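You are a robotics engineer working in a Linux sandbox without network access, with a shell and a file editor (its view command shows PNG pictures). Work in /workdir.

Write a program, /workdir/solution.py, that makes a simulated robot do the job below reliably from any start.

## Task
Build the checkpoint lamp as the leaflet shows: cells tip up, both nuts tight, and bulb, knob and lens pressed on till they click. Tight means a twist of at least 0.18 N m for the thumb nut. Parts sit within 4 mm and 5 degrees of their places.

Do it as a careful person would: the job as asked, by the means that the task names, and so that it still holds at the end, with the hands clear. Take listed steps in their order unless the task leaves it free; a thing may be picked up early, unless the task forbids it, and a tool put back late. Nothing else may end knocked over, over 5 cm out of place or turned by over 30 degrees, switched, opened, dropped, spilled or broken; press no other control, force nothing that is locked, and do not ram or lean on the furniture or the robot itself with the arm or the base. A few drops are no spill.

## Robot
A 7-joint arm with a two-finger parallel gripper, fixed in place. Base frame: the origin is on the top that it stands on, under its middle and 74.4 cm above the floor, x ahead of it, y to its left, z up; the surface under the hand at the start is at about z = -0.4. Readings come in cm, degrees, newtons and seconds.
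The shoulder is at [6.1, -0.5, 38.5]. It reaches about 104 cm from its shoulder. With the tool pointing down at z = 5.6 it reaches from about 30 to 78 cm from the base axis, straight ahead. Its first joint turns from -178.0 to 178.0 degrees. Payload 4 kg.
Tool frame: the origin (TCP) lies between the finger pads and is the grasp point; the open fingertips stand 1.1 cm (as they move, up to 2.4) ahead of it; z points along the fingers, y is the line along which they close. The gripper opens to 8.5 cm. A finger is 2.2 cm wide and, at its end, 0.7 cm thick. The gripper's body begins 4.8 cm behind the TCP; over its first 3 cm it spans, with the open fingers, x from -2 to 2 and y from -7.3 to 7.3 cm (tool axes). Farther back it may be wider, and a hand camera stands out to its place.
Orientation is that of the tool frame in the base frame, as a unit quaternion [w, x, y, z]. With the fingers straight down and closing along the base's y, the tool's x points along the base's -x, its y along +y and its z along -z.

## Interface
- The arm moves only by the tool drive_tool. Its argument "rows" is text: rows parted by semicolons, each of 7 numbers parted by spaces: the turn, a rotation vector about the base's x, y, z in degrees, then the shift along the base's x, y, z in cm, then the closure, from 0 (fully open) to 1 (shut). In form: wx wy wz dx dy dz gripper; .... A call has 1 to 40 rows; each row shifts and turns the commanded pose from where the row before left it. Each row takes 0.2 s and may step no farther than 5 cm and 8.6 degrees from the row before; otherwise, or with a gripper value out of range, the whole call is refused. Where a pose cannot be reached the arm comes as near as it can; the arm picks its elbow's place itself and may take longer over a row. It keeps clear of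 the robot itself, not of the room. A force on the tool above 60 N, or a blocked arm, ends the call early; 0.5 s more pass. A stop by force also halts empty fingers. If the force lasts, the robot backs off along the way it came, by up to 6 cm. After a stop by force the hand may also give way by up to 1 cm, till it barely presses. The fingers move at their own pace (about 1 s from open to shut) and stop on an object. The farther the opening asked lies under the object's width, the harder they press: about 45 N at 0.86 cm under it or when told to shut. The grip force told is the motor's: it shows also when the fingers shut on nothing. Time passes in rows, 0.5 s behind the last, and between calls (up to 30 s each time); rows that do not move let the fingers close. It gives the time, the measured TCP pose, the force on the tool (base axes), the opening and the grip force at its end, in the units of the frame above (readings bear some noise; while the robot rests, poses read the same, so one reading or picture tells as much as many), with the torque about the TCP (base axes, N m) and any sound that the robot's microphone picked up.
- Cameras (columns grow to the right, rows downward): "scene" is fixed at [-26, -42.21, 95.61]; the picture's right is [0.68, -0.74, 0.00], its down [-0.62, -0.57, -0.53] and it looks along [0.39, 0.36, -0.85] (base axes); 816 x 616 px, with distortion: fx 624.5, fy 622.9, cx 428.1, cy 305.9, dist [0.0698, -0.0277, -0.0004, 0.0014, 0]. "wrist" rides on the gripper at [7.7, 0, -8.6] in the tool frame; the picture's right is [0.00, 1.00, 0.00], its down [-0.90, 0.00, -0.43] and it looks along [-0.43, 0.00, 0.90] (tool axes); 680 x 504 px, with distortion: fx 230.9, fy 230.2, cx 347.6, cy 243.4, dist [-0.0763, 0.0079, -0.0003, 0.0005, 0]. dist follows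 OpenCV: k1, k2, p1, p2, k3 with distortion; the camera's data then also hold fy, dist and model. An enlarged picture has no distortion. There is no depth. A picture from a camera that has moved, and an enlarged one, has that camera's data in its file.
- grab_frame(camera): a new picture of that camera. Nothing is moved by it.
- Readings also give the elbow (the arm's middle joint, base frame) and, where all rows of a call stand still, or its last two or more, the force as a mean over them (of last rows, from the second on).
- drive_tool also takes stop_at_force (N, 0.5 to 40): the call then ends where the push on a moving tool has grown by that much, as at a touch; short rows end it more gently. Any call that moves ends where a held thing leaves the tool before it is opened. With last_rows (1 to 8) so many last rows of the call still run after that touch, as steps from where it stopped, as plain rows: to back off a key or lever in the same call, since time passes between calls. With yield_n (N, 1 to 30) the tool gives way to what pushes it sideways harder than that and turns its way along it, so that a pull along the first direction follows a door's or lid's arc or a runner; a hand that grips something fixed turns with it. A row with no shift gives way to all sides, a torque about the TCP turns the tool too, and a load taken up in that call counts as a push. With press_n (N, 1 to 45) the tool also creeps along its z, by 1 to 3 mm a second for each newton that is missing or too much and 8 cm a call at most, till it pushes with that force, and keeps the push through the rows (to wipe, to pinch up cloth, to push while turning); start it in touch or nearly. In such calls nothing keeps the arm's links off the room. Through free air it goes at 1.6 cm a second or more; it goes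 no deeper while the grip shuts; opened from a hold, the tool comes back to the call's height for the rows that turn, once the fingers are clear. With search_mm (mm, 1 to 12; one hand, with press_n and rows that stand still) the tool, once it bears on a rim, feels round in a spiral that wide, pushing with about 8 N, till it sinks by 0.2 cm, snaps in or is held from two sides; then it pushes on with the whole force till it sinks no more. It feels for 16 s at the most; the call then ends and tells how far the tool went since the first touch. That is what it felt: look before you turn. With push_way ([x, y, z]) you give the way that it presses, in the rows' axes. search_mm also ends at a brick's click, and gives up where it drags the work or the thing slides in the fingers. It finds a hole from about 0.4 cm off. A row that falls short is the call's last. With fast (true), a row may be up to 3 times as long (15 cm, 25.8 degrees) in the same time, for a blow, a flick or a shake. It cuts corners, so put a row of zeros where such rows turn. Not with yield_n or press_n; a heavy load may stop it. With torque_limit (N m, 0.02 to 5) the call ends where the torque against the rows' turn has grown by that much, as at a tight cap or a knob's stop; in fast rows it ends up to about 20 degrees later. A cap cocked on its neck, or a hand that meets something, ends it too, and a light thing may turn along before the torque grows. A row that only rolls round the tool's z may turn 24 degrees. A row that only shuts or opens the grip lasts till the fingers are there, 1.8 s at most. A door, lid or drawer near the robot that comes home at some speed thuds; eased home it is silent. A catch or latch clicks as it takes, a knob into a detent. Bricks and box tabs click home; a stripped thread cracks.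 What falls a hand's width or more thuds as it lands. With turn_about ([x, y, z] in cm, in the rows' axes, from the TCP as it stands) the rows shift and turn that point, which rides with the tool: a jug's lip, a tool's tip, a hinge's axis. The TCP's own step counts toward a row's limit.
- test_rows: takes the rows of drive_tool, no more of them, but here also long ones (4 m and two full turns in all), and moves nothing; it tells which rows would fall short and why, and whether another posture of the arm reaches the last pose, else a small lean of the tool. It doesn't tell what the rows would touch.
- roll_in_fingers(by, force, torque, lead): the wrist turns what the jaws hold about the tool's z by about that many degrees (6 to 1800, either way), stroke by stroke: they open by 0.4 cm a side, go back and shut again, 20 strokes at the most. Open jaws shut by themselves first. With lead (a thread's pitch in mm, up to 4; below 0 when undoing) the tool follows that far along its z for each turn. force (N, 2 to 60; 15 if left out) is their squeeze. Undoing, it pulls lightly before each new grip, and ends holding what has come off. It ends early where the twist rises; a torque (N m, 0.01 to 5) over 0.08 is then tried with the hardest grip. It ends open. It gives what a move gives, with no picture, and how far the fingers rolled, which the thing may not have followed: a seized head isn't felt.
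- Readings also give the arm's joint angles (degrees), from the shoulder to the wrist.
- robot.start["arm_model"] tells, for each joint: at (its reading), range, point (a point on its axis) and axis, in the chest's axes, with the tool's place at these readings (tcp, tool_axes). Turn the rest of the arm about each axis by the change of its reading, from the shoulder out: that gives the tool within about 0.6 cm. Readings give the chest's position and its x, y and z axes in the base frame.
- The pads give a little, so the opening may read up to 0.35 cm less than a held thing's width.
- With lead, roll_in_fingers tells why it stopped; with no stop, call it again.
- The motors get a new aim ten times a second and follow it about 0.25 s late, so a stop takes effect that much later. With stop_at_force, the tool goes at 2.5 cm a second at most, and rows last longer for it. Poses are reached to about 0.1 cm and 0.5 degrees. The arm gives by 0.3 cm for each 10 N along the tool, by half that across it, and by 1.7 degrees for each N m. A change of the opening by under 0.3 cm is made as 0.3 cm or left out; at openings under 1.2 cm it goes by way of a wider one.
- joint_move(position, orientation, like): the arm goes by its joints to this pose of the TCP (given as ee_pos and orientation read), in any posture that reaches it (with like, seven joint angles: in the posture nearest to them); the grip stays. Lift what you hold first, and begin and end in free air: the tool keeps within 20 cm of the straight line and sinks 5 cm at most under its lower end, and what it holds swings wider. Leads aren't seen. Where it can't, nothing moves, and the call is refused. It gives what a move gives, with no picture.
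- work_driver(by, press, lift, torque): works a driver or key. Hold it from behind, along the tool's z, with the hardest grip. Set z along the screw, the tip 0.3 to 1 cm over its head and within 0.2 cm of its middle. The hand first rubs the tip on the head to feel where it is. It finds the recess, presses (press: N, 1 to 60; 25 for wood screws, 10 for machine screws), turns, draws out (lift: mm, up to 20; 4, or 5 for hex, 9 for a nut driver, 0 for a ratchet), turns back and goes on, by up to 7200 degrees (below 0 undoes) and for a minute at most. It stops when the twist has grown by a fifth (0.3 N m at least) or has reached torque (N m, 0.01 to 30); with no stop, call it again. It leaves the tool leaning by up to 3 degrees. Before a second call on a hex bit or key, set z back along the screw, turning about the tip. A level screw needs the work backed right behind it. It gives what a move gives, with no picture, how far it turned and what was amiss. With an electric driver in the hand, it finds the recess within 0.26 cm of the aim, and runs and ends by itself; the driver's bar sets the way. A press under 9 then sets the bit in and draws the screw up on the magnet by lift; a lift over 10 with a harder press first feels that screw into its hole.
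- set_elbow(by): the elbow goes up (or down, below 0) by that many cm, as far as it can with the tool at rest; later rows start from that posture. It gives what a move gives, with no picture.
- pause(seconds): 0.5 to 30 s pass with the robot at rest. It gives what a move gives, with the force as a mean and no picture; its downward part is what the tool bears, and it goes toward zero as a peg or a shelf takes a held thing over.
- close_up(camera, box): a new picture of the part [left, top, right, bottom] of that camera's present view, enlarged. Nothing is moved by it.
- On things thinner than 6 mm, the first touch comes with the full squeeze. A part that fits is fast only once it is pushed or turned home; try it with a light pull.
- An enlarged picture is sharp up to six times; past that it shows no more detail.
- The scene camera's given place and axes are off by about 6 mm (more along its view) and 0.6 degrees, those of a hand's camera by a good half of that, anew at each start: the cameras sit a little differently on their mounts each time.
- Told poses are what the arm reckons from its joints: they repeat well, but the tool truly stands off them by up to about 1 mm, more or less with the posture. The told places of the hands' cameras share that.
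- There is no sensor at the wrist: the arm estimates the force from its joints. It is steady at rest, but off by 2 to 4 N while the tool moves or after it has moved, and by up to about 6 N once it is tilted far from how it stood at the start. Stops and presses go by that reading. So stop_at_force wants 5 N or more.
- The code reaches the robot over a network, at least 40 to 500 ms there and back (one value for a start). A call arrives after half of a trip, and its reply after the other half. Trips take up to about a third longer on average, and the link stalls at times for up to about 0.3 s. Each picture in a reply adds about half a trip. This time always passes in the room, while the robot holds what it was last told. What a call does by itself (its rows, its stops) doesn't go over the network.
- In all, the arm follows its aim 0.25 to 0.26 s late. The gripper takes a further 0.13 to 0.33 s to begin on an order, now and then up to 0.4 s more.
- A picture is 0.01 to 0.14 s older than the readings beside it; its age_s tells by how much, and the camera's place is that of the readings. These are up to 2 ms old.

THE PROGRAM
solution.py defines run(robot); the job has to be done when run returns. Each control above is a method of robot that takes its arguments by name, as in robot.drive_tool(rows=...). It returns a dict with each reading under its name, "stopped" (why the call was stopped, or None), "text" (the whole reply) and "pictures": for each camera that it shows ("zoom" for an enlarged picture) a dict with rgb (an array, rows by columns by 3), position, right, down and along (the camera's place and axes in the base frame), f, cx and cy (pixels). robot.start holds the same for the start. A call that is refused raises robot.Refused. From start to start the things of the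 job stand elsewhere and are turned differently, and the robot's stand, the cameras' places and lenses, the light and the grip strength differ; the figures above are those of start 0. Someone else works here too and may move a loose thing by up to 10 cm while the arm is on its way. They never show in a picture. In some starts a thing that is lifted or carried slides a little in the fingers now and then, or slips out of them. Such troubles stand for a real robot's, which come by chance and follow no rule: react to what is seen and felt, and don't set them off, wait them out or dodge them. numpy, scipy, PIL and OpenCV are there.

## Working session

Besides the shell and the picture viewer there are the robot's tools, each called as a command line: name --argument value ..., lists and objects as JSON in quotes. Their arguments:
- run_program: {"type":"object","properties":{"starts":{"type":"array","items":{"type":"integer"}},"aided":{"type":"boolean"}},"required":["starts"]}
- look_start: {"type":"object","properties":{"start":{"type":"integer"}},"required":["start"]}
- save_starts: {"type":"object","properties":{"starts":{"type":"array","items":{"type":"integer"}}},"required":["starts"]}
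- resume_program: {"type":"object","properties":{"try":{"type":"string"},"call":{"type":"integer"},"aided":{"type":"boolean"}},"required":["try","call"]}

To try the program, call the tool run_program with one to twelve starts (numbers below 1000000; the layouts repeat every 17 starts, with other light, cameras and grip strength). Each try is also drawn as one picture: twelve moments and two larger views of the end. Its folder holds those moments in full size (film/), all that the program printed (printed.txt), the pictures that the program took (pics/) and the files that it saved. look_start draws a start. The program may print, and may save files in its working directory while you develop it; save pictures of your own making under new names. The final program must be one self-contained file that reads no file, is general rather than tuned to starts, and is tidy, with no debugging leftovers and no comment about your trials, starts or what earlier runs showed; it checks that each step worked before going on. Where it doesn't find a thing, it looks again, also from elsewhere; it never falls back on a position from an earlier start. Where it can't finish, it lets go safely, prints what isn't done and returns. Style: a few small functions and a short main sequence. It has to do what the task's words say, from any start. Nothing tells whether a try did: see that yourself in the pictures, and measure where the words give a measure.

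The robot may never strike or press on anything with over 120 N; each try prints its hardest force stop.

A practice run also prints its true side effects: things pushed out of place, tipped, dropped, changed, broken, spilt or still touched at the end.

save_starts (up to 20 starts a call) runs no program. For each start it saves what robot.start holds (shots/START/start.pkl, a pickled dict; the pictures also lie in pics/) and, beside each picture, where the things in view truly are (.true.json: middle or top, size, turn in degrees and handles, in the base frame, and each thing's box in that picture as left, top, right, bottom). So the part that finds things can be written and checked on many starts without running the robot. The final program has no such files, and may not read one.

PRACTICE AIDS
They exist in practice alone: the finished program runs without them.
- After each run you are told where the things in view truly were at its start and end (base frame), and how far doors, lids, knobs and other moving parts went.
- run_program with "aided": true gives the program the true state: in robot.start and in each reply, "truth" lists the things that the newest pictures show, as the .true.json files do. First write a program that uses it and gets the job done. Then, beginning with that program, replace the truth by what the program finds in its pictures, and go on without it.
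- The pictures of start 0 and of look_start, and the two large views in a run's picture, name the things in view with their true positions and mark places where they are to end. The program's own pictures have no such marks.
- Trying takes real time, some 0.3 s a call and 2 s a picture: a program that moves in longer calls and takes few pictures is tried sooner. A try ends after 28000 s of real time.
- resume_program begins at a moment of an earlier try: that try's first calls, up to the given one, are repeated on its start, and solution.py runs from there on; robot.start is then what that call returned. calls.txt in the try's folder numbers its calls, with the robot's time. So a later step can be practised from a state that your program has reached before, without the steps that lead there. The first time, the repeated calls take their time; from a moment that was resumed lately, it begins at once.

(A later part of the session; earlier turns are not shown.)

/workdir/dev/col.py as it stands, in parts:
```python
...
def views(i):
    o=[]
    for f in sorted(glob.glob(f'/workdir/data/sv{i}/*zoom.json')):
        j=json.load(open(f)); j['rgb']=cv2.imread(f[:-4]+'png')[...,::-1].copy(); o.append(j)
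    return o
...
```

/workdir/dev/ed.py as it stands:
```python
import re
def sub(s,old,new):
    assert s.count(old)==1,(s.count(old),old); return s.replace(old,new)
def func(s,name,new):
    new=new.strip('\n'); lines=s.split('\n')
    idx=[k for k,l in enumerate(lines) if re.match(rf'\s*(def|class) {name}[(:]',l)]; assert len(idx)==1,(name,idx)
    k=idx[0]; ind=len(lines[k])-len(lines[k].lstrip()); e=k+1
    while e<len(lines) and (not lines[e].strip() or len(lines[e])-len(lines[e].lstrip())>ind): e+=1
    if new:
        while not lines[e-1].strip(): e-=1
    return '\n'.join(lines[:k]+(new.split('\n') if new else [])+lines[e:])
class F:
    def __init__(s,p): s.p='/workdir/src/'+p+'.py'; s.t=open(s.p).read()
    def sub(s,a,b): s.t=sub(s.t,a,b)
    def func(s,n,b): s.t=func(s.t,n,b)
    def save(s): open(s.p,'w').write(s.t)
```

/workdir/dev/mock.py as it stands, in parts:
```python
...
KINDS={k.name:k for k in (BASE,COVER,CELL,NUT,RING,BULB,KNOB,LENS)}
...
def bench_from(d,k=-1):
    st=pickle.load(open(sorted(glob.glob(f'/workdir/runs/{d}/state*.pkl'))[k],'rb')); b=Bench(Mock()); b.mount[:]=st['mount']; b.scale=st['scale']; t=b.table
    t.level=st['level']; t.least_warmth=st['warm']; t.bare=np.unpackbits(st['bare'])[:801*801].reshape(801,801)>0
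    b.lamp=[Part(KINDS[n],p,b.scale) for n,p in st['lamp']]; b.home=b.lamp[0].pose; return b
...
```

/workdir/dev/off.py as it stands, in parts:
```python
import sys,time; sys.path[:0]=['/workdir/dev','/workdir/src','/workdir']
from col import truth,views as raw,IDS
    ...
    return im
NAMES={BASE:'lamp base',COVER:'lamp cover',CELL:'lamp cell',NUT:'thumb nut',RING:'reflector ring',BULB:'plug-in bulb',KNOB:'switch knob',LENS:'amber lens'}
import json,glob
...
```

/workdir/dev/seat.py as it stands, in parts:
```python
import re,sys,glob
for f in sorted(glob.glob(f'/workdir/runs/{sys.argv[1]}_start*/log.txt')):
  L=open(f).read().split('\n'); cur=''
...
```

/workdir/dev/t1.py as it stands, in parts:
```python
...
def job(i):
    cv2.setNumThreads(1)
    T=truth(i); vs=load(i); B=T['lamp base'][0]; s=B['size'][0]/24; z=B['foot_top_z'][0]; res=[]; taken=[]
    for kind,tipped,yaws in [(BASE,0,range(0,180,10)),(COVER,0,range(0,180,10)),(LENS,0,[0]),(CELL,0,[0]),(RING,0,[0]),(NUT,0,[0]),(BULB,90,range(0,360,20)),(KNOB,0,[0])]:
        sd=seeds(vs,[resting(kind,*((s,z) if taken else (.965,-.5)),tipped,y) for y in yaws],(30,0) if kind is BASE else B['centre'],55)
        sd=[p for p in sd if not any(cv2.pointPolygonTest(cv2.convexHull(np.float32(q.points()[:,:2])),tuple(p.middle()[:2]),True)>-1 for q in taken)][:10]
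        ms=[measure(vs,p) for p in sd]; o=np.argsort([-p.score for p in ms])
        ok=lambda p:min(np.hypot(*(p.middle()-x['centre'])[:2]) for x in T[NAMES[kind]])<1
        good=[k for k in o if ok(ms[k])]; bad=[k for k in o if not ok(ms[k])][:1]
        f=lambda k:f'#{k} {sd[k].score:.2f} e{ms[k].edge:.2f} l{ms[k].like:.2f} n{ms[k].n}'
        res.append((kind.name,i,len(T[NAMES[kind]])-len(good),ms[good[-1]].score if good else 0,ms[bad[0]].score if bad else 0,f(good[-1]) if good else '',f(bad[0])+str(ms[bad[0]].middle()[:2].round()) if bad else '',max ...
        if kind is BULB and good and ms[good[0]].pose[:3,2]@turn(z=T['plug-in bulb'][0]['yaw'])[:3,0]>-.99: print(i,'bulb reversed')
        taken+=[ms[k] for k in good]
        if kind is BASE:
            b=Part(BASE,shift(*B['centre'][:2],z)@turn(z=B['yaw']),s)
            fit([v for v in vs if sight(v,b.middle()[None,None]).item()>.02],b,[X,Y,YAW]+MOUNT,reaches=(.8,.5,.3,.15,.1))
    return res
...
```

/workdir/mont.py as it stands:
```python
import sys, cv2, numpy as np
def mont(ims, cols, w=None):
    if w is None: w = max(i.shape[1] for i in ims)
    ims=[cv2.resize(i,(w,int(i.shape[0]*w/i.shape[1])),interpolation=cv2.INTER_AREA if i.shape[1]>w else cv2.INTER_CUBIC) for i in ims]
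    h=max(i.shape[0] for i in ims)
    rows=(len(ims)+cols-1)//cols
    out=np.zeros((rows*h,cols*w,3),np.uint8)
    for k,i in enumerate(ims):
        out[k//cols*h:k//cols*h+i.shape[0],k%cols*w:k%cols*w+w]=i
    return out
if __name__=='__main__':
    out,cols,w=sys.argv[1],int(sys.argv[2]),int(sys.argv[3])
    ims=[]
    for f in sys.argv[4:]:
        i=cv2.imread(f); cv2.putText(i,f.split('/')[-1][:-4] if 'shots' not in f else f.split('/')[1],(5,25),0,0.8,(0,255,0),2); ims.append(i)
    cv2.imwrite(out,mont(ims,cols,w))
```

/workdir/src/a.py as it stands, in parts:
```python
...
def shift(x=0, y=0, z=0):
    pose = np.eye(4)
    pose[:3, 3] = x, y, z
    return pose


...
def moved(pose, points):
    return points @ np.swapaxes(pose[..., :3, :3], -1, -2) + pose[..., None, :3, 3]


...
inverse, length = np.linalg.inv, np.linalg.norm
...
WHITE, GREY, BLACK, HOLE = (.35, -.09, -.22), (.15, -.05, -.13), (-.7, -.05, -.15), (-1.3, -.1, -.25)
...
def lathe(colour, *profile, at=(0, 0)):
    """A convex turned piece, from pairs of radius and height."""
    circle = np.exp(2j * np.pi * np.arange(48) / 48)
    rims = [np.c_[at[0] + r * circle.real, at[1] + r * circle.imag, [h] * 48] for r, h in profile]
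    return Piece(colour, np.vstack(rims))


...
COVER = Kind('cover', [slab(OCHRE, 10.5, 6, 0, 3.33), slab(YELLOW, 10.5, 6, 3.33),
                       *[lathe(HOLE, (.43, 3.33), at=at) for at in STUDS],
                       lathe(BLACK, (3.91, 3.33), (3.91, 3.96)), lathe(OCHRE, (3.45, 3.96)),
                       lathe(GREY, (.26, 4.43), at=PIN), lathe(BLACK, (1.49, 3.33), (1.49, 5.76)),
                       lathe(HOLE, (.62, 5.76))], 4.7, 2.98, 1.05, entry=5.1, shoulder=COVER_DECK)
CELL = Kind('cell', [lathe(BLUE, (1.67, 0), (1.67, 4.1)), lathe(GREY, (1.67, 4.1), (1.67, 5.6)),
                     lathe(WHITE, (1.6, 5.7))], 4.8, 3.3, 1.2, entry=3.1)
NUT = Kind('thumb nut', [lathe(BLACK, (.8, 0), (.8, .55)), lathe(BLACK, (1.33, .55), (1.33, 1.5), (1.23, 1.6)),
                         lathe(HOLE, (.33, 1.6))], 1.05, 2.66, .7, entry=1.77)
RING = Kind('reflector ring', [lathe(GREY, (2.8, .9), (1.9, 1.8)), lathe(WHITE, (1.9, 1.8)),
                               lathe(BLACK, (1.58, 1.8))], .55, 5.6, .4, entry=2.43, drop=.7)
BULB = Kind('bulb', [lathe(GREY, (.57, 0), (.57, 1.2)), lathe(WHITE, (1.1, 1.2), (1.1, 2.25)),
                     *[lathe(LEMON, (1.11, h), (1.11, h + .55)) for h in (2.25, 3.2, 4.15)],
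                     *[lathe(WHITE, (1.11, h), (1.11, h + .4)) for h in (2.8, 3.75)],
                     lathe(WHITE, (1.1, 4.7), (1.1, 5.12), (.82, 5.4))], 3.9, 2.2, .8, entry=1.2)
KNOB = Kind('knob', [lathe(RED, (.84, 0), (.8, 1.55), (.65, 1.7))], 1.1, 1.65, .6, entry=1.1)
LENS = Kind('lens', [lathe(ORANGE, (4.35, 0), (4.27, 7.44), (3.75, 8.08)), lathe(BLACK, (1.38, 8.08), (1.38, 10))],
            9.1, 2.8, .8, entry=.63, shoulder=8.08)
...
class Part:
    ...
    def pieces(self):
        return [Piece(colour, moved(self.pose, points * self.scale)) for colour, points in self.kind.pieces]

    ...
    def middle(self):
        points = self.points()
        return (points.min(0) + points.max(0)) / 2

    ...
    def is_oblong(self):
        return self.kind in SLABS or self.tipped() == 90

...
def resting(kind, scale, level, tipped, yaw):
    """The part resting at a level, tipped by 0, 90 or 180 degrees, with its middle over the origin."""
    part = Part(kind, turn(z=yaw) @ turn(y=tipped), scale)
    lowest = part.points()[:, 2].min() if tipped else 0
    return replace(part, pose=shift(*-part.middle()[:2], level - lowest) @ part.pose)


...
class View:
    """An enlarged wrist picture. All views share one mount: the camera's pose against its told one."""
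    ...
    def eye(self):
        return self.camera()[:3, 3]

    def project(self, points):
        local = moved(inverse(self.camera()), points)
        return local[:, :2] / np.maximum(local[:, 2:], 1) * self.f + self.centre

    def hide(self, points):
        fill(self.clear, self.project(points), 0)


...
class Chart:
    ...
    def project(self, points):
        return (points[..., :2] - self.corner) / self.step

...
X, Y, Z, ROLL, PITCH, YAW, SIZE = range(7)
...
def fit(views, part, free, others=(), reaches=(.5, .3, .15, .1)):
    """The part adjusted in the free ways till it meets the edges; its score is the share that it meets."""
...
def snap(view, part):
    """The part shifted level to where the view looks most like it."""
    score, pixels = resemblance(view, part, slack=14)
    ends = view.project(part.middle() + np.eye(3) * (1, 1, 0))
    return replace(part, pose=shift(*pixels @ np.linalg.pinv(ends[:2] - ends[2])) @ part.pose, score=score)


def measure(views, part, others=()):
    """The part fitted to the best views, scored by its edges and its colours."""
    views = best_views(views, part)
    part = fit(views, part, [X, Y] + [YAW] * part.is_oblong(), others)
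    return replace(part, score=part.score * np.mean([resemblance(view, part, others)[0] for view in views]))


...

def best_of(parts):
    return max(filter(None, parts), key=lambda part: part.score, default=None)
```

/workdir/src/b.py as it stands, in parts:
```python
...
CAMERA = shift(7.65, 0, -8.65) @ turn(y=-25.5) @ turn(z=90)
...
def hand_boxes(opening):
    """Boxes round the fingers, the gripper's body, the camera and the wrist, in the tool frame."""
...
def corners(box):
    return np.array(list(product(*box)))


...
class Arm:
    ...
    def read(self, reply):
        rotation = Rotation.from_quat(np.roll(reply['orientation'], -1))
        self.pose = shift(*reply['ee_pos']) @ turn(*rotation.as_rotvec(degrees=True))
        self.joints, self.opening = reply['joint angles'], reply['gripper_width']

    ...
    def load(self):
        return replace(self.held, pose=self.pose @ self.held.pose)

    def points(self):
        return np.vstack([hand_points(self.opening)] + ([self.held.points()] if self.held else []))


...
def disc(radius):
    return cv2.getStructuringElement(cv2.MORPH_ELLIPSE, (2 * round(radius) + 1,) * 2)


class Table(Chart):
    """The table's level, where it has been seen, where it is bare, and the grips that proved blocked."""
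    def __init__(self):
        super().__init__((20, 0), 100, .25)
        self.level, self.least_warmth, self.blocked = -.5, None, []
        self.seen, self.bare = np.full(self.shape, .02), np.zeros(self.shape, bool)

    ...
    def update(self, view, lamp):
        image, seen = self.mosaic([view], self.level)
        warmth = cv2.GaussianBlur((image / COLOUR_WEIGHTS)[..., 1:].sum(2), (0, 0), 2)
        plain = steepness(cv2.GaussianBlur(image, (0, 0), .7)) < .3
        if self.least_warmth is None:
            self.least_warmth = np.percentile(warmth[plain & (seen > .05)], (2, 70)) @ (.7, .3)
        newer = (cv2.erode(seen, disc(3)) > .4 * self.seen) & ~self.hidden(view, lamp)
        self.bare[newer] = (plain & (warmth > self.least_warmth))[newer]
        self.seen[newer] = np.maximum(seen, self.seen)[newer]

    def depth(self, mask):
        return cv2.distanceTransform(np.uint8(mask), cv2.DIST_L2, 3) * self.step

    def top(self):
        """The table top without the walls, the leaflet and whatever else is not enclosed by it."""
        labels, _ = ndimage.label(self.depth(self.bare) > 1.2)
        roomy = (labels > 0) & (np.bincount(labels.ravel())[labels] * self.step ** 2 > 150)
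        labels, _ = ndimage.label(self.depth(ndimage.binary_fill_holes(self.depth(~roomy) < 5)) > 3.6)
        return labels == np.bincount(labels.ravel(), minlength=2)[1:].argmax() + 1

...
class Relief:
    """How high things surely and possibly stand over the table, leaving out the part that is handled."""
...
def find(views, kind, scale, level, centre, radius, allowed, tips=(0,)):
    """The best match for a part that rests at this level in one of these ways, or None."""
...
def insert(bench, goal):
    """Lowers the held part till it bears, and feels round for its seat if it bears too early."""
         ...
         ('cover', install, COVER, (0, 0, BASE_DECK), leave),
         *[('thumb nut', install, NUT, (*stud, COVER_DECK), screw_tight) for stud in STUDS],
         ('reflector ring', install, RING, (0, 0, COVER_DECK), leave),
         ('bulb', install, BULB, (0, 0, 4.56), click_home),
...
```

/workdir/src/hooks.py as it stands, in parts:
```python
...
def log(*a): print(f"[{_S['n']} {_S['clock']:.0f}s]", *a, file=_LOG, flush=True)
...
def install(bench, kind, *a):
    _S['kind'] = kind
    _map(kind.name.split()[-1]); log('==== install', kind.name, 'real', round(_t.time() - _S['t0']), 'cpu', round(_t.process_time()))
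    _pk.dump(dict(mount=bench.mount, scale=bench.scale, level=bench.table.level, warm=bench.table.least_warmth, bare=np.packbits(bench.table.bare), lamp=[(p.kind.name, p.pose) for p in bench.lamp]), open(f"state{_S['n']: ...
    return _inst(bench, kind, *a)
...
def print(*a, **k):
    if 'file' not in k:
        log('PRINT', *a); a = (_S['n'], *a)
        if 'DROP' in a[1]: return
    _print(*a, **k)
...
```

View /workdir/m.png

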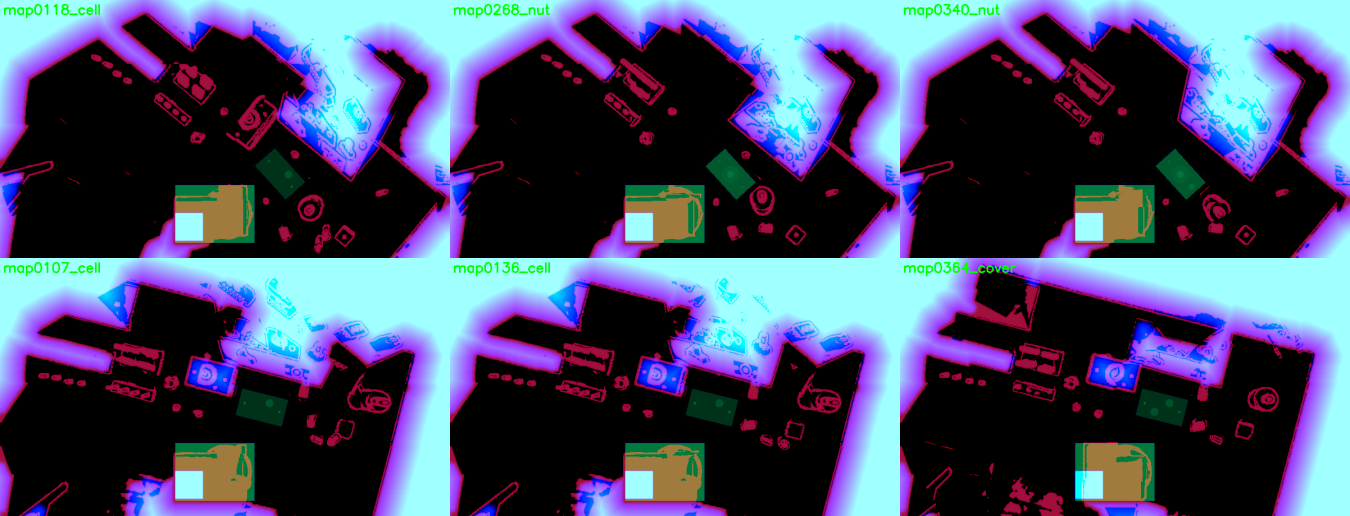

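```bash
cd /workdir && nproc && cat > dev/replay.py <<'EOF'
# replays wide views of a run into a Table; saves warmth/plain maps at three stages
exec(open('/workdir/dev/mock.py').read())
import os
from multiprocessing import Pool
def wide(d,mount,limit=999):
    for f in sorted(glob.glob(d+'/pics/*_zoom.json'),key=lambda f:int(os.path.basename(f).split('_')[0])):
        j=json.load(open(f))
        if abs(j['cy']-400)>45 or not (abs(j['cx']-560)<45 or abs(j['cx']-135)<45) or j['f']>420: continue
        j['rgb']=cv2.imread(f[:-4]+'png')[...,::-1].copy(); v=View(j,mount); v.rgb=j['rgb']; v.name=os.path.basename(f)
        for o in (3,6,8.5):
            for box in hand_boxes(o)[:10]: v.hide(moved(v.told@inverse(CAMERA),corners(box)))
        yield v; limit-=1
        if not limit: return
def job(d):
    cv2.setNumThreads(1)
    if not glob.glob(d+'/state*.pkl'): return
    b=bench_from(os.path.basename(d),0); t=Table(); t.level=b.table.level; out=[]
    for k,v in enumerate(wide(d,b.mount,70)):
        t.update(v,b.lamp if k>5 else [])
        if k in (7,): out.append(pickle.dumps(t.__dict__))
    out.append(pickle.dumps(t.__dict__)); pickle.dump(out,open('/tmp/tab_'+os.path.basename(d)+'.pkl','wb')); return k
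if __name__=='__main__':
    print(Pool(4).map(job,sorted(sum([glob.glob(f'/workdir/runs/{r}_start*') for r in sys.argv[1:]],[]))))
EOF
python3 - <<'EOF'
import sys; sys.path.insert(0,'/workdir/dev')
from ed import *
b=F('b')
b.sub("self.level, self.least_warmth, self.blocked = -.5, None, []","self.level, self.tones, self.blocked = -.5, None, []")
b.sub("self.seen, self.bare = np.full(self.shape, .02), np.zeros(self.shape, bool)","self.seen, self.wooden, self.bare = np.full(self.shape, .02), np.zeros(self.shape), np.zeros(self.shape, bool)")
b.sub('''        if self.least_warmth is None:
            self.least_warmth = np.percentile(warmth[plain & (seen > .05)], (2, 70)) @ (.7, .3)
''','''        if self.tones is None:
            self.tones = np.percentile(warmth[plain & (seen > .05)], (2, 70))
''')
b.sub('''        self.bare[newer] = (plain & (warmth > self.least_warmth))[newer]
''','''        self.wooden[newer] = np.interp(warmth[newer], self.tones, (0, 1))
        self.bare[newer] = (plain & (self.wooden > .3))[newer]
''')
b.save()
h=F('hooks'); h.sub("warm=bench.table.least_warmth,","warm=None, wooden=np.uint8(bench.table.wooden * 255),"); h.save()
EOF
sed -i "s/t.least_warmth=st\['warm'\];/t.wooden=st.get('wooden',np.full(t.shape,255))\/255;/" dev/mock.py; time python3 dev/replay.py 017 018 019 020
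cat > /tmp/v.py <<'EOF'
exec(open('/workdir/dev/mock.py').read())
out=[]
for f in sorted(glob.glob('/tmp/tab_*.pkl')):
    t=Table(); t.__dict__=pickle.loads(pickle.load(open(f,'rb'))[int(sys.argv[1])])
    im=cv2.applyColorMap(np.uint8(t.wooden*255),cv2.COLORMAP_JET); im[t.depth(t.bare)<1.2]=0
    if len(sys.argv)>2:
        r=Relief(t,[]); cv2.drawContours(im,cv2.findContours(np.uint8(r.wall_distance>0),0,2)[0],-1,(255,255,255),5); cv2.drawContours(im,cv2.findContours(np.uint8(t.top()),0,2)[0],-1,(255,0,255),4)
    im=np.ascontiguousarray(cv2.resize(im.transpose(1,0,2)[::-1,::-1][20:580],None,fx=.24,fy=.24,interpolation=cv2.INTER_AREA)); cv2.putText(im,f.split('start')[-1][:-4],(3,15),0,.5,(255,255,255),1); out.append(im)
while len(out)%7: out.append(out[0]*0)
cv2.imwrite('/workdir/m.png',np.vstack([np.hstack(out[k:k+7]) for k in range(0,len(out),7)]))
EOF
python3 /tmp/v.py 1
```

```text
2
[69, 69, 69, 69, 69, 53, 69, 59, None, 69, 69, 69, 69, 69, 69, 69, 69, 69, 27, 69, 69, 57, 69, 57, 63, 69, 69, 57, 59, 69, 63, 69, 69, 58, 69, 55, 57, 69, 69, 69]
real	8m4.426s
user	14m57.140s
sys	0m39.469s
```

View /workdir/m.png

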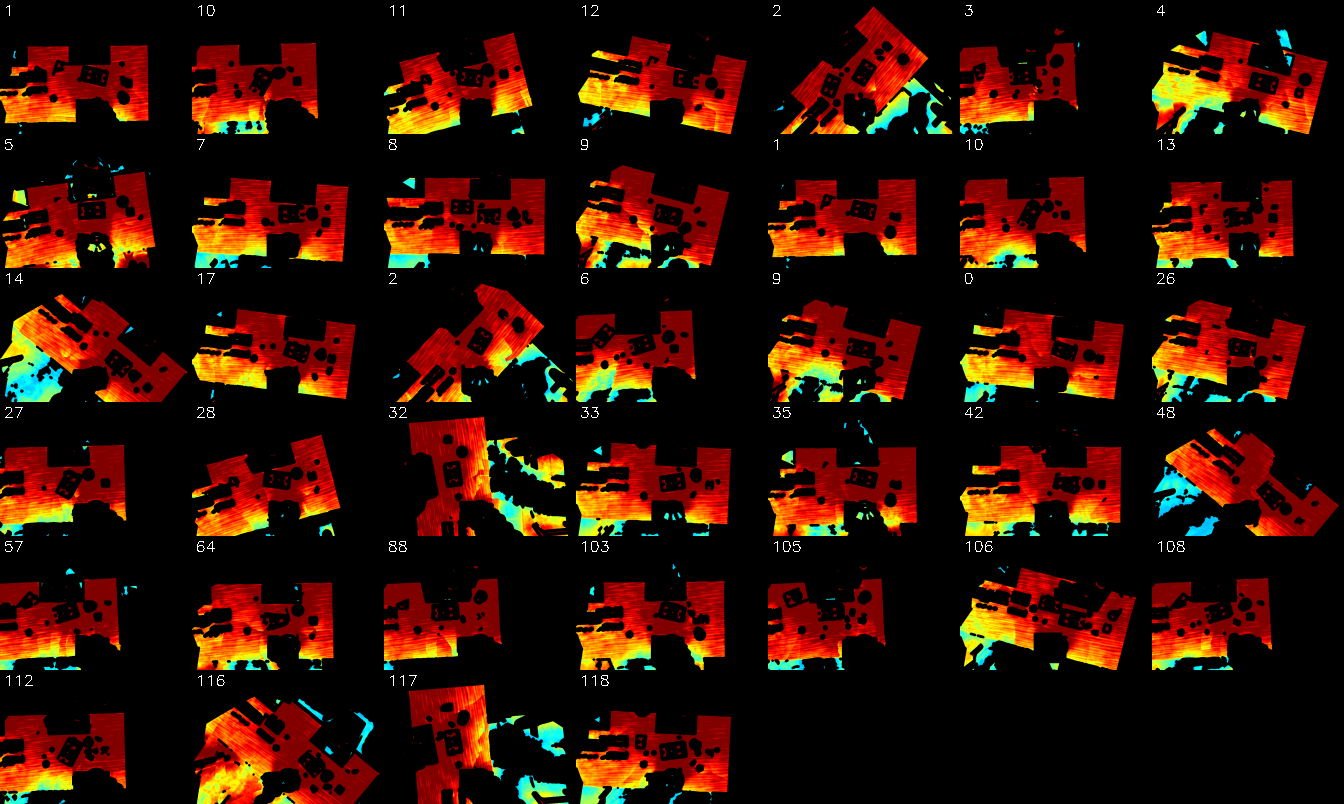

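```bash
cd /workdir && python3 - <<'EOF'
import sys; sys.path.insert(0,'/workdir/dev')
from ed import *
b=F('b')
b.sub('''        labels, _ = ndimage.label(self.depth(self.bare) > 1.2)
        roomy = (labels > 0) & (np.bincount(labels.ravel())[labels] * self.step ** 2 > 150)
''','''        labels, _ = ndimage.label(self.depth(self.bare & (self.wooden > .48)) > 1.2)
        roomy = (labels > 0) & (np.bincount(labels.ravel(), self.wooden.ravel() > .8)[labels] * self.step ** 2 > 120)
''')
b.save()
EOF
python3 /tmp/v.py 0 1; cp m.png m2.png
python3 mont.py m.png 5 270 runs/020_start105/fit0351_nut.jpg runs/020_start108/fit0312_nut.jpg runs/020_start118/fit0427_nut.jpg runs/020_start106/fit1284_knob.jpg runs/020_start117/fit0883_knob.jpg runs/020_start103/fit0792_knob.jpg runs/020_start106/fit1447_knob.jpg runs/020_start116/fit1412_knob.jpg runs/020_start116/fit1122_bulb.jpg runs/020_start106/fit0215_cover.jpg
```

```text
[ WARN:0@0.008] global loadsave.cpp:275 findDecoder imread_('runs/020_start105/fit0351_nut.jpg'): can't open/read file: check file path/integrity
[ WARN:0@0.017] global loadsave.cpp:275 findDecoder imread_('runs/020_start117/fit0883_knob.jpg'): can't open/read file: check file path/integrity
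[ WARN:0@0.017] global loadsave.cpp:275 findDecoder imread_('runs/020_start103/fit0792_knob.jpg'): can't open/read file: check file path/integrity
[ WARN:0@0.017] global loadsave.cpp:275 findDecoder imread_('runs/020_start106/fit1447_knob.jpg'): can't open/read file: check file path/integrity
[ WARN:0@0.017] global loadsave.cpp:275 findDecoder imread_('runs/020_start116/fit1412_knob.jpg'): can't open/read file: check file path/integrity
[ WARN:0@0.019] global loadsave.cpp:275 findDecoder imread_('runs/020_start106/fit0215_cover.jpg'): can't open/read file: check file path/integrity
Traceback (most recent call last):
  File "/workdir/mont.py", line 16, in <module>
    cv2.imwrite(out,mont(ims,cols,w))
                    ~~~~^^^^^^^^^^^^
  File "/workdir/mont.py", line 4, in mont
    ims=[cv2.resize(i,(w,int(i.shape[0]*w/i.shape[1])),interpolation=cv2.INTER_AREA if i.shape[1]>w else cv2.INTER_CUBIC) for i in ims]
                             ^^^^^^^
AttributeError: 'NoneType' object has no attribute 'shape'
```

View /workdir/m2.png

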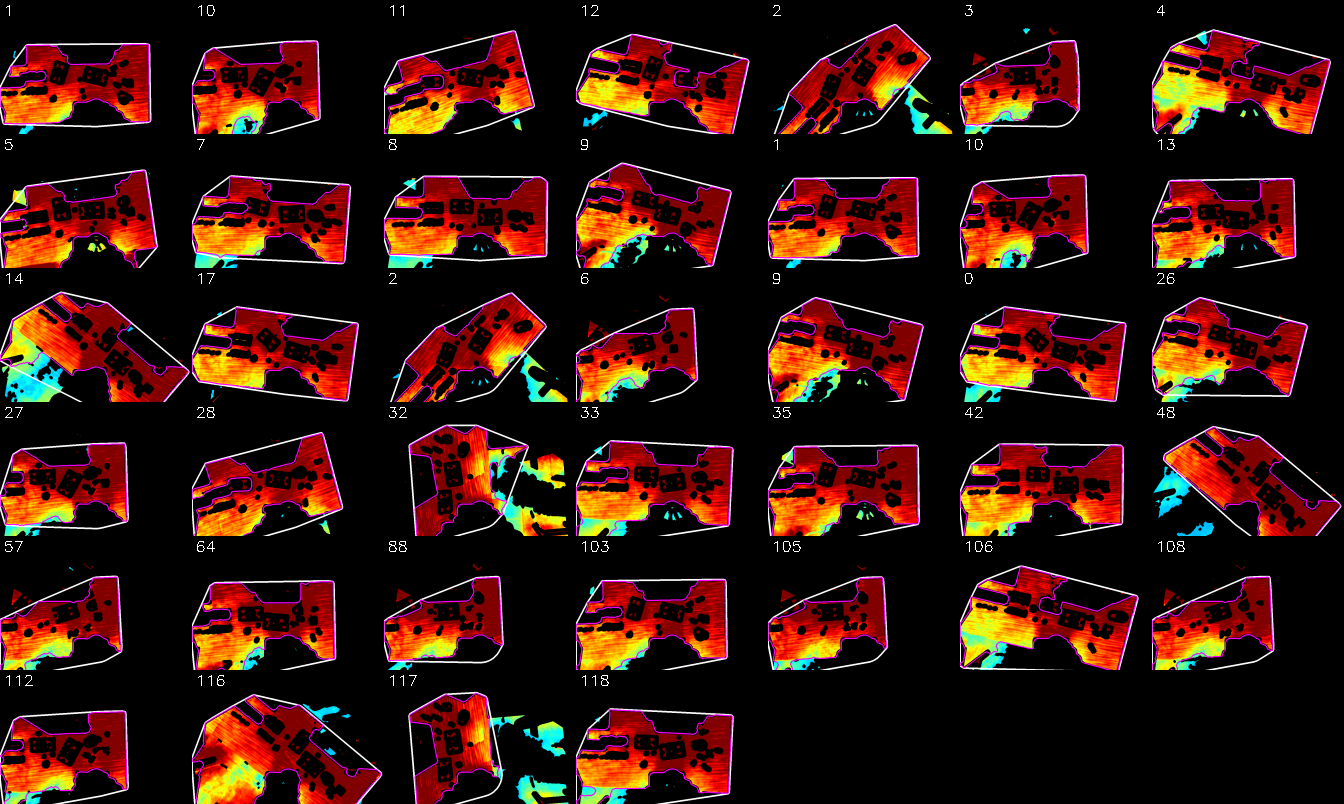

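View /workdir/m.png

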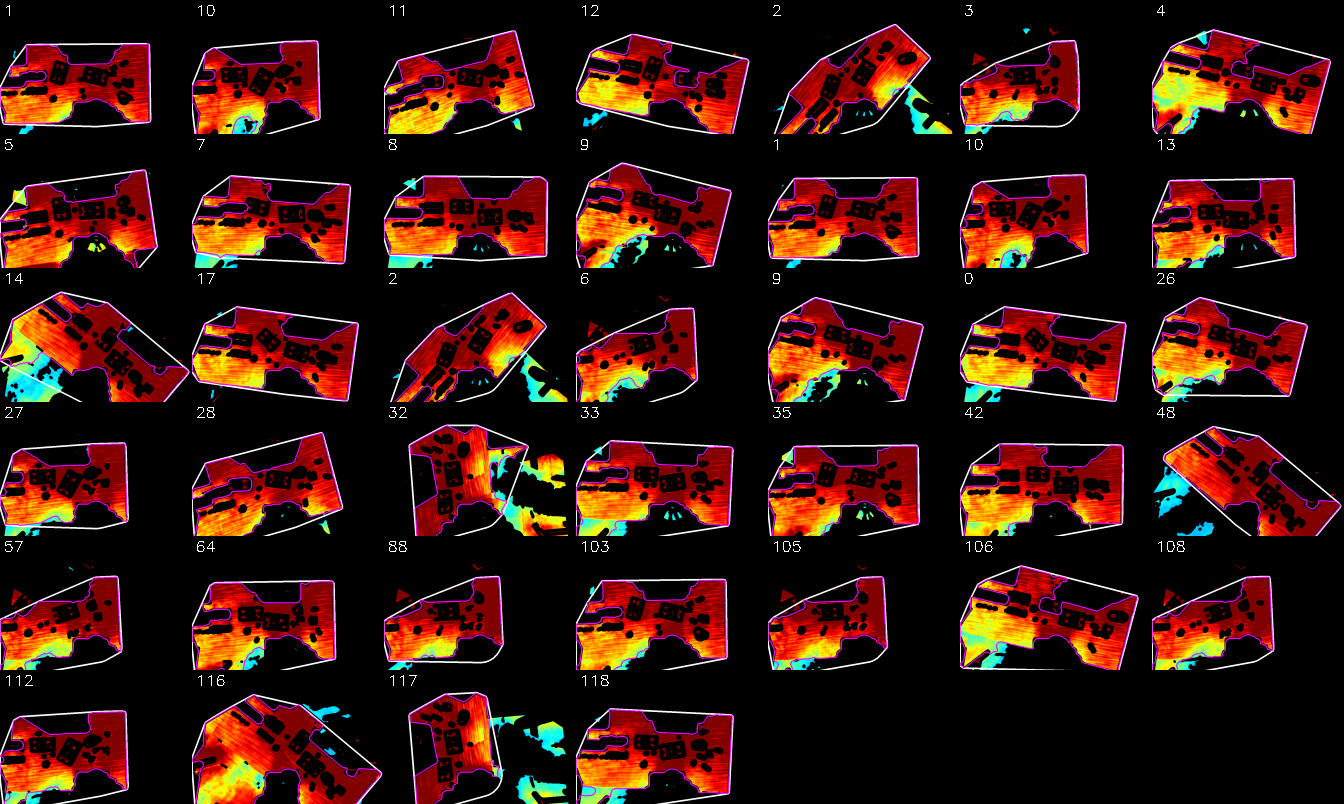

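```bash
cd /workdir && cat > dev/fallen.py <<'EOF'
# offline cases for fallen parts: (start, call, kind, wide views, close views, truth)
exec(open('/workdir/dev/mock.py').read())
import re,os
NAMES={COVER:'lamp cover',CELL:'lamp cell',NUT:'thumb nut',RING:'reflector ring',BULB:'plug-in bulb',KNOB:'switch knob',LENS:'amber lens'}
def loadview(f,mount):
    truth,pose,opening,p=pickle.load(open(f,'rb')); p['rgb']=cv2.imdecode(p['rgb'],1); v=View(p,mount); v.rgb=p['rgb']; v.truth=truth
    for box in hand_boxes(opening)[:10]: v.hide(moved(pose,corners(box)))
    v.clear=cv2.erode(v.clear,disc(v.f/100)); return v
def cases(run):
    for d in sorted(glob.glob(f'/workdir/runs/{run}_start*')):
        L=open(d+'/log.txt').read().split('\n'); fs=sorted(glob.glob(d+'/view*.pkl')); b=bench_from(os.path.basename(d),0); seen=[]
        for k,l in enumerate(L):
            m=re.match(r'\[(\d+) .*find_loose (.*) -> <',l)
            if not m: continue
            n=int(m[1]); f=f'{d}/view{n:04d}.pkl'; kind=KINDS[m[2]]
            if f not in fs or f'{d}/view{n-1:04d}.pkl' in fs or fs.index(f)<5 or not any('fit <'+kind.name in x for x in L[k-2:k]): continue
            i=fs.index(f)
            if int(fs[i-2][-8:-4])-int(fs[i-3][-8:-4])!=1: continue
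            vs=[loadview(g,b.mount) for g in fs[i-1:i+1]]
            ts=[t for t in vs[1].truth+vs[0].truth if t['name']==NAMES[kind]]
            if not ts: continue
            t=min(ts,key=lambda t:length(vs[1].project(np.array([t['centre']]))-(340,250)))
            if any(length(np.subtract(t['centre'],s))<.3 for s in seen): continue
            seen.append(t['centre']); yield d.split('start')[-1],n,kind,b,[loadview(g,b.mount) for g in fs[i-5:i-1]],vs,t
def crop(v,t,part=None,size=150):
    c=np.array([t['centre']]); u=v.project(c)[0]; z=size/(1.5*length(t['size'])*v.f/length(c[0]-v.eye()))
    im=cv2.warpAffine(np.ascontiguousarray(v.rgb[...,::-1]),np.array([[z,0,size/2-z*u[0]],[0,z,size/2-z*u[1]]]),(size,size),flags=cv2.INTER_CUBIC)
    im=np.uint8(255*(im/255)**.65)
    if part:
        for p in part.pieces(): cv2.polylines(im,[np.int32(cv2.convexHull(np.float32((v.project(p.points)-u)*z+size/2))*16)],True,(0,255,0),1,cv2.LINE_AA,4)
    return im
def sheet(ims,cols):
    ims=list(ims)+[ims[0]*0]*(-len(ims)%cols); cv2.imwrite('/workdir/m.png',np.vstack([np.hstack(ims[k:k+cols]) for k in range(0,len(ims),cols)]))
EOF
cat > /tmp/t.py <<'EOF'
exec(open('/workdir/dev/fallen.py').read())
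ims=[]; cnt={}
for s,n,kind,b,w,vs,t in cases('020'):
    key=(kind.name,t['tilt']); cnt[key]=cnt.get(key,0)+1
    if kind in (KNOB,NUT) and cnt[key]<=(5 if t['tilt'] else 3) or kind in (RING,) and cnt[key]==1:
        im=np.hstack([crop(v,t,None,135) for v in vs]); cv2.putText(im,f"{s}/{n} T{t['tilt']}",(2,12),0,.4,(0,255,255),1); ims.append(im)
print(cnt); sheet(ims,5)
EOF
python3 /tmp/t.py
```

```text
{('cell', 0): 24, ('cover', 0): 6, ('thumb nut', 0): 12, ('reflector ring', 0): 5, ('knob', 90): 6, ('knob', 0): 2, ('lens', 0): 4, ('bulb', 90): 3, ('knob', 180): 1, ('cell', 90): 3, ('thumb nut', 90): 1}
```

View /workdir/m.png

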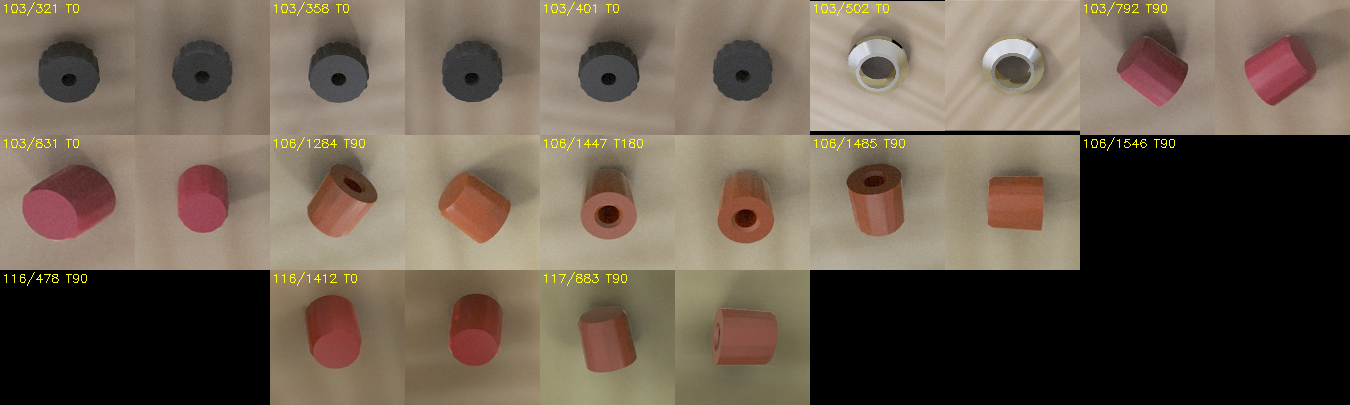

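```bash
cd /workdir && python3 - <<'EOF'
import sys; sys.path.insert(0,'/workdir/dev')
from ed import *
a=F('a')
a.sub("(.8, 1.55), (.65, 1.7))], 1.1","(.8, 1.55), (.65, 1.7)), lathe(HOLE, (.32, 0))],\n            1.1")
a.sub("lathe(HOLE, (.33, 1.6))]","lathe(HOLE, (.33, 1.6)), lathe(HOLE, (.33, 0))]")
a.sub('''def best_of(parts):''','''def way_up(views, part):
    """The part in the resting pose that fits these close views best."""
    level = min(part.pose[2, 3], part.points()[:, 2].min())
    found = []
    for tipped, yaw in ((0, 0), (180, 0), *product([90], range(0, 360, 15))):
        way = resting(part.kind, part.scale, level, tipped, yaw)
        way = snap(views[0], replace(way, pose=shift(*part.middle()[:2]) @ way.pose))
        found.append(measure(views, fit(views, way, [X, Y, Z] + [YAW] * way.is_oblong())))
    return best_of(found)


def best_of(parts):''')
a.save()
EOF
cat > /tmp/t.py <<'EOF'
exec(open('/workdir/dev/fallen.py').read())
_b=best_of
def best_of(p):
    global ALL; ALL=list(p); return _b(ALL)
cnt={}
for s,n,kind,b,w,vs,t in cases(sys.argv[1]):
    key=(kind.name,t['tilt']); cnt[key]=cnt.get(key,0)+1
    if kind is COVER or key==('cell',0) and cnt[key]>2: continue
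    p=find(w,kind,b.scale,b.table.level,np.array(t['centre']),4,None,(0,90,180))
    if not p: print(s,n,kind.name,'none'); continue
    ws=[max([q.score for q in ALL if q.tipped()==k],default=0) for k in (0,90,180)]
    r=way_up(vs,p); cs=[max([q.score for q in ALL if q.tipped()==k],default=0) for k in (0,90,180)]
    flip=max([q.score for q in ALL if q.pose[:3,2]@r.pose[:3,2]<-.9],default=0)
    print(s,n,kind.name[-5:],'T',t['tilt'],'wide',np.array(ws),'close',np.array(cs),'flip %.2f'%flip,'OK' if r.tipped()==t['tilt'] else 'BAD',(r.middle()-t['centre']).round(1))
EOF
python3 /tmp/t.py 020
```

```text
103 80 cell T 0 wide [0.56 0.09 0.22] close [0.49 0.11 0.15] flip 0.15 OK [-0.1 -0.  -0. ]
103 116 cell T 0 wide [0.57 0.1  0.2 ] close [0.48 0.09 0.13] flip 0.13 OK [-0.  -0.  -0.1]
103 321 b nut T 0 wide [0.64 0.31 0.44] close [0.67 0.38 0.51] flip 0.51 OK [-0. -0.  0.]
103 358 b nut T 0 wide [0.59 0.25 0.43] close [0.63 0.36 0.47] flip 0.47 OK [-0. -0.  0.]
103 401 b nut T 0 wide [0.62 0.29 0.46] close [0.61 0.37 0.47] flip 0.47 OK [-0. -0. -0.]
103 433 b nut T 0 wide [0.6  0.3  0.42] close [0.63 0.36 0.48] flip 0.48 OK [0. 0. 0.]
103 502  ring T 0 wide [0.49 0.12 0.  ] close [0.56 0.07 0.12] flip 0.12 OK [-0.   0.   0.4]
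103 792 knob T 90 wide [0.45 0.54 0.22] close [0.3  0.62 0.2 ] flip 0.50 OK [-0.1 -0.1 -0. ]
103 831 knob T 0 wide [0.56 0.38 0.17] close [0.63 0.39 0.42] flip 0.42 OK [-0.   0.1 -0.1]
103 899 lens T 0 wide [0.54 0.16 0.15] close [0.5  0.16 0.09] flip 0.09 OK [-0. -0. -0.]
106 635 b nut T 0 wide [0.63 0.32 0.49] close [0.63 0.39 0.5 ] flip 0.50 OK [ 0.  -0.1 -0. ]
106 682 b nut T 0 wide [0.6  0.25 0.45] close [0.66 0.36 0.48] flip 0.48 OK [ 0.  0. -0.]
106 709 b nut T 0 wide [0.64 0.27 0.49] close [0.64 0.38 0.51] flip 0.51 OK [ 0.  0. -0.]
106 779  ring T 0 wide [0.41 0.08 0.  ] close [0.5  0.07 0.13] flip 0.13 OK [0.  0.  0.4]
106 809  ring T 0 wide [0.28 0.1  0.  ] close [0.36 0.06 0.02] flip 0.02 OK [ 0.  -0.   0.4]
106 957 bulb T 90 wide [0.1  0.5  0.11] close [0.03 0.27 0.03] flip 0.18 OK [-0.1  0.1 -0. ]
106 1284 knob T 90 wide [0.39 0.64 0.2 ] close [0.33 0.6  0.25] flip 0.47 OK [ 0.  -0.1  0. ]
106 1447 knob T 180 wide [0.5  0.36 0.41] close [0.51 0.33 0.43] flip 0.43 BAD [ 0.1 -0.   0.3]
106 1485 knob T 90 wide [0.4  0.59 0.19] close [0.37 0.61 0.28] flip 0.43 OK [ 0.1 -0.  -0. ]
106 1546 knob none
106 1676 lens T 0 wide [0.59 0.2  0.18] close [0.41 0.17 0.1 ] flip 0.10 OK [-0.  -0.  -0.2]
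108 159 cell T 90 wide [0.09 0.42 0.19] close [0.09 0.41 0.05] flip 0.28 OK [ 0.  -0.1 -0. ]
116 161 cell T 90 wide [0.15 0.45 0.18] close [0.08 0.38 0.03] flip 0.20 OK [-0.  -0.1 -0.2]
116 306 b nut T 0 wide [0.58 0.21 0.42] close [0.62 0.24 0.39] flip 0.39 OK [ 0.1 -0.1 -0.2]
116 355 b nut T 0 wide [0.56 0.18 0.43] close [0.66 0.26 0.39] flip 0.39 OK [ 0.1 -0.1 -0.2]
116 478 b nut T 90 wide [0.22 0.33 0.18] close [0. 0. 0.] flip 0.00 BAD [ 0.1 -0.  -0.5]
116 996  ring T 0 wide [0.43 0.06 0.  ] close [0.49 0.04 0.19] flip 0.19 OK [0.1 0.  0.3]
116 1122 bulb T 90 wide [0.15 0.56 0.13] close [0.03 0.32 0.05] flip 0.22 OK [-0.1  0.  -0.2]
116 1412 knob T 0 wide [0.49 0.4  0.18] close [0.75 0.45 0.46] flip 0.46 OK [ 0.  -0.1 -0.2]
116 1640 lens T 0 wide [0.56 0.14 0.14] close [0.32 0.12 0.12] flip 0.12 OK [ 0.1 -0.1 -0.2]
117 296 b nut T 0 wide [0.66 0.33 0.42] close [0.7  0.29 0.45] flip 0.45 OK [0. 0. 0.]
117 344 b nut T 0 wide [0.55 0.28 0.39] close [0.64 0.26 0.38] flip 0.38 OK [0.1 0.  0. ]
117 374 b nut T 0 wide [0.61 0.26 0.41] close [0.64 0.26 0.37] flip 0.37 OK [0. 0. 0.]
117 441  ring T 0 wide [0.47 0.14 0.  ] close [0.57 0.06 0.15] flip 0.15 OK [0.1 0.1 0.4]
117 537 bulb T 90 wide [0.12 0.4  0.1 ] close [0.04 0.32 0.04] flip 0.20 OK [-0.   0.1  0. ]
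117 883 knob T 90 wide [0.46 0.62 0.18] close [0.31 0.68 0.21] flip 0.51 OK [ 0. -0.  0.]
117 1112 knob T 90 wide [0.46 0.63 0.2 ] close [0.34 0.72 0.22] flip 0.51 OK [ 0.1  0.  -0. ]
117 1291 lens T 0 wide [0.6  0.16 0.15] close [0.39 0.14 0.09] flip 0.09 OK [ 0.   0.  -0.1]
118 96 cell T 90 wide [0.14 0.51 0.14] close [0.07 0.48 0.03] flip 0.24 OK [0.1 0.  0. ]
```

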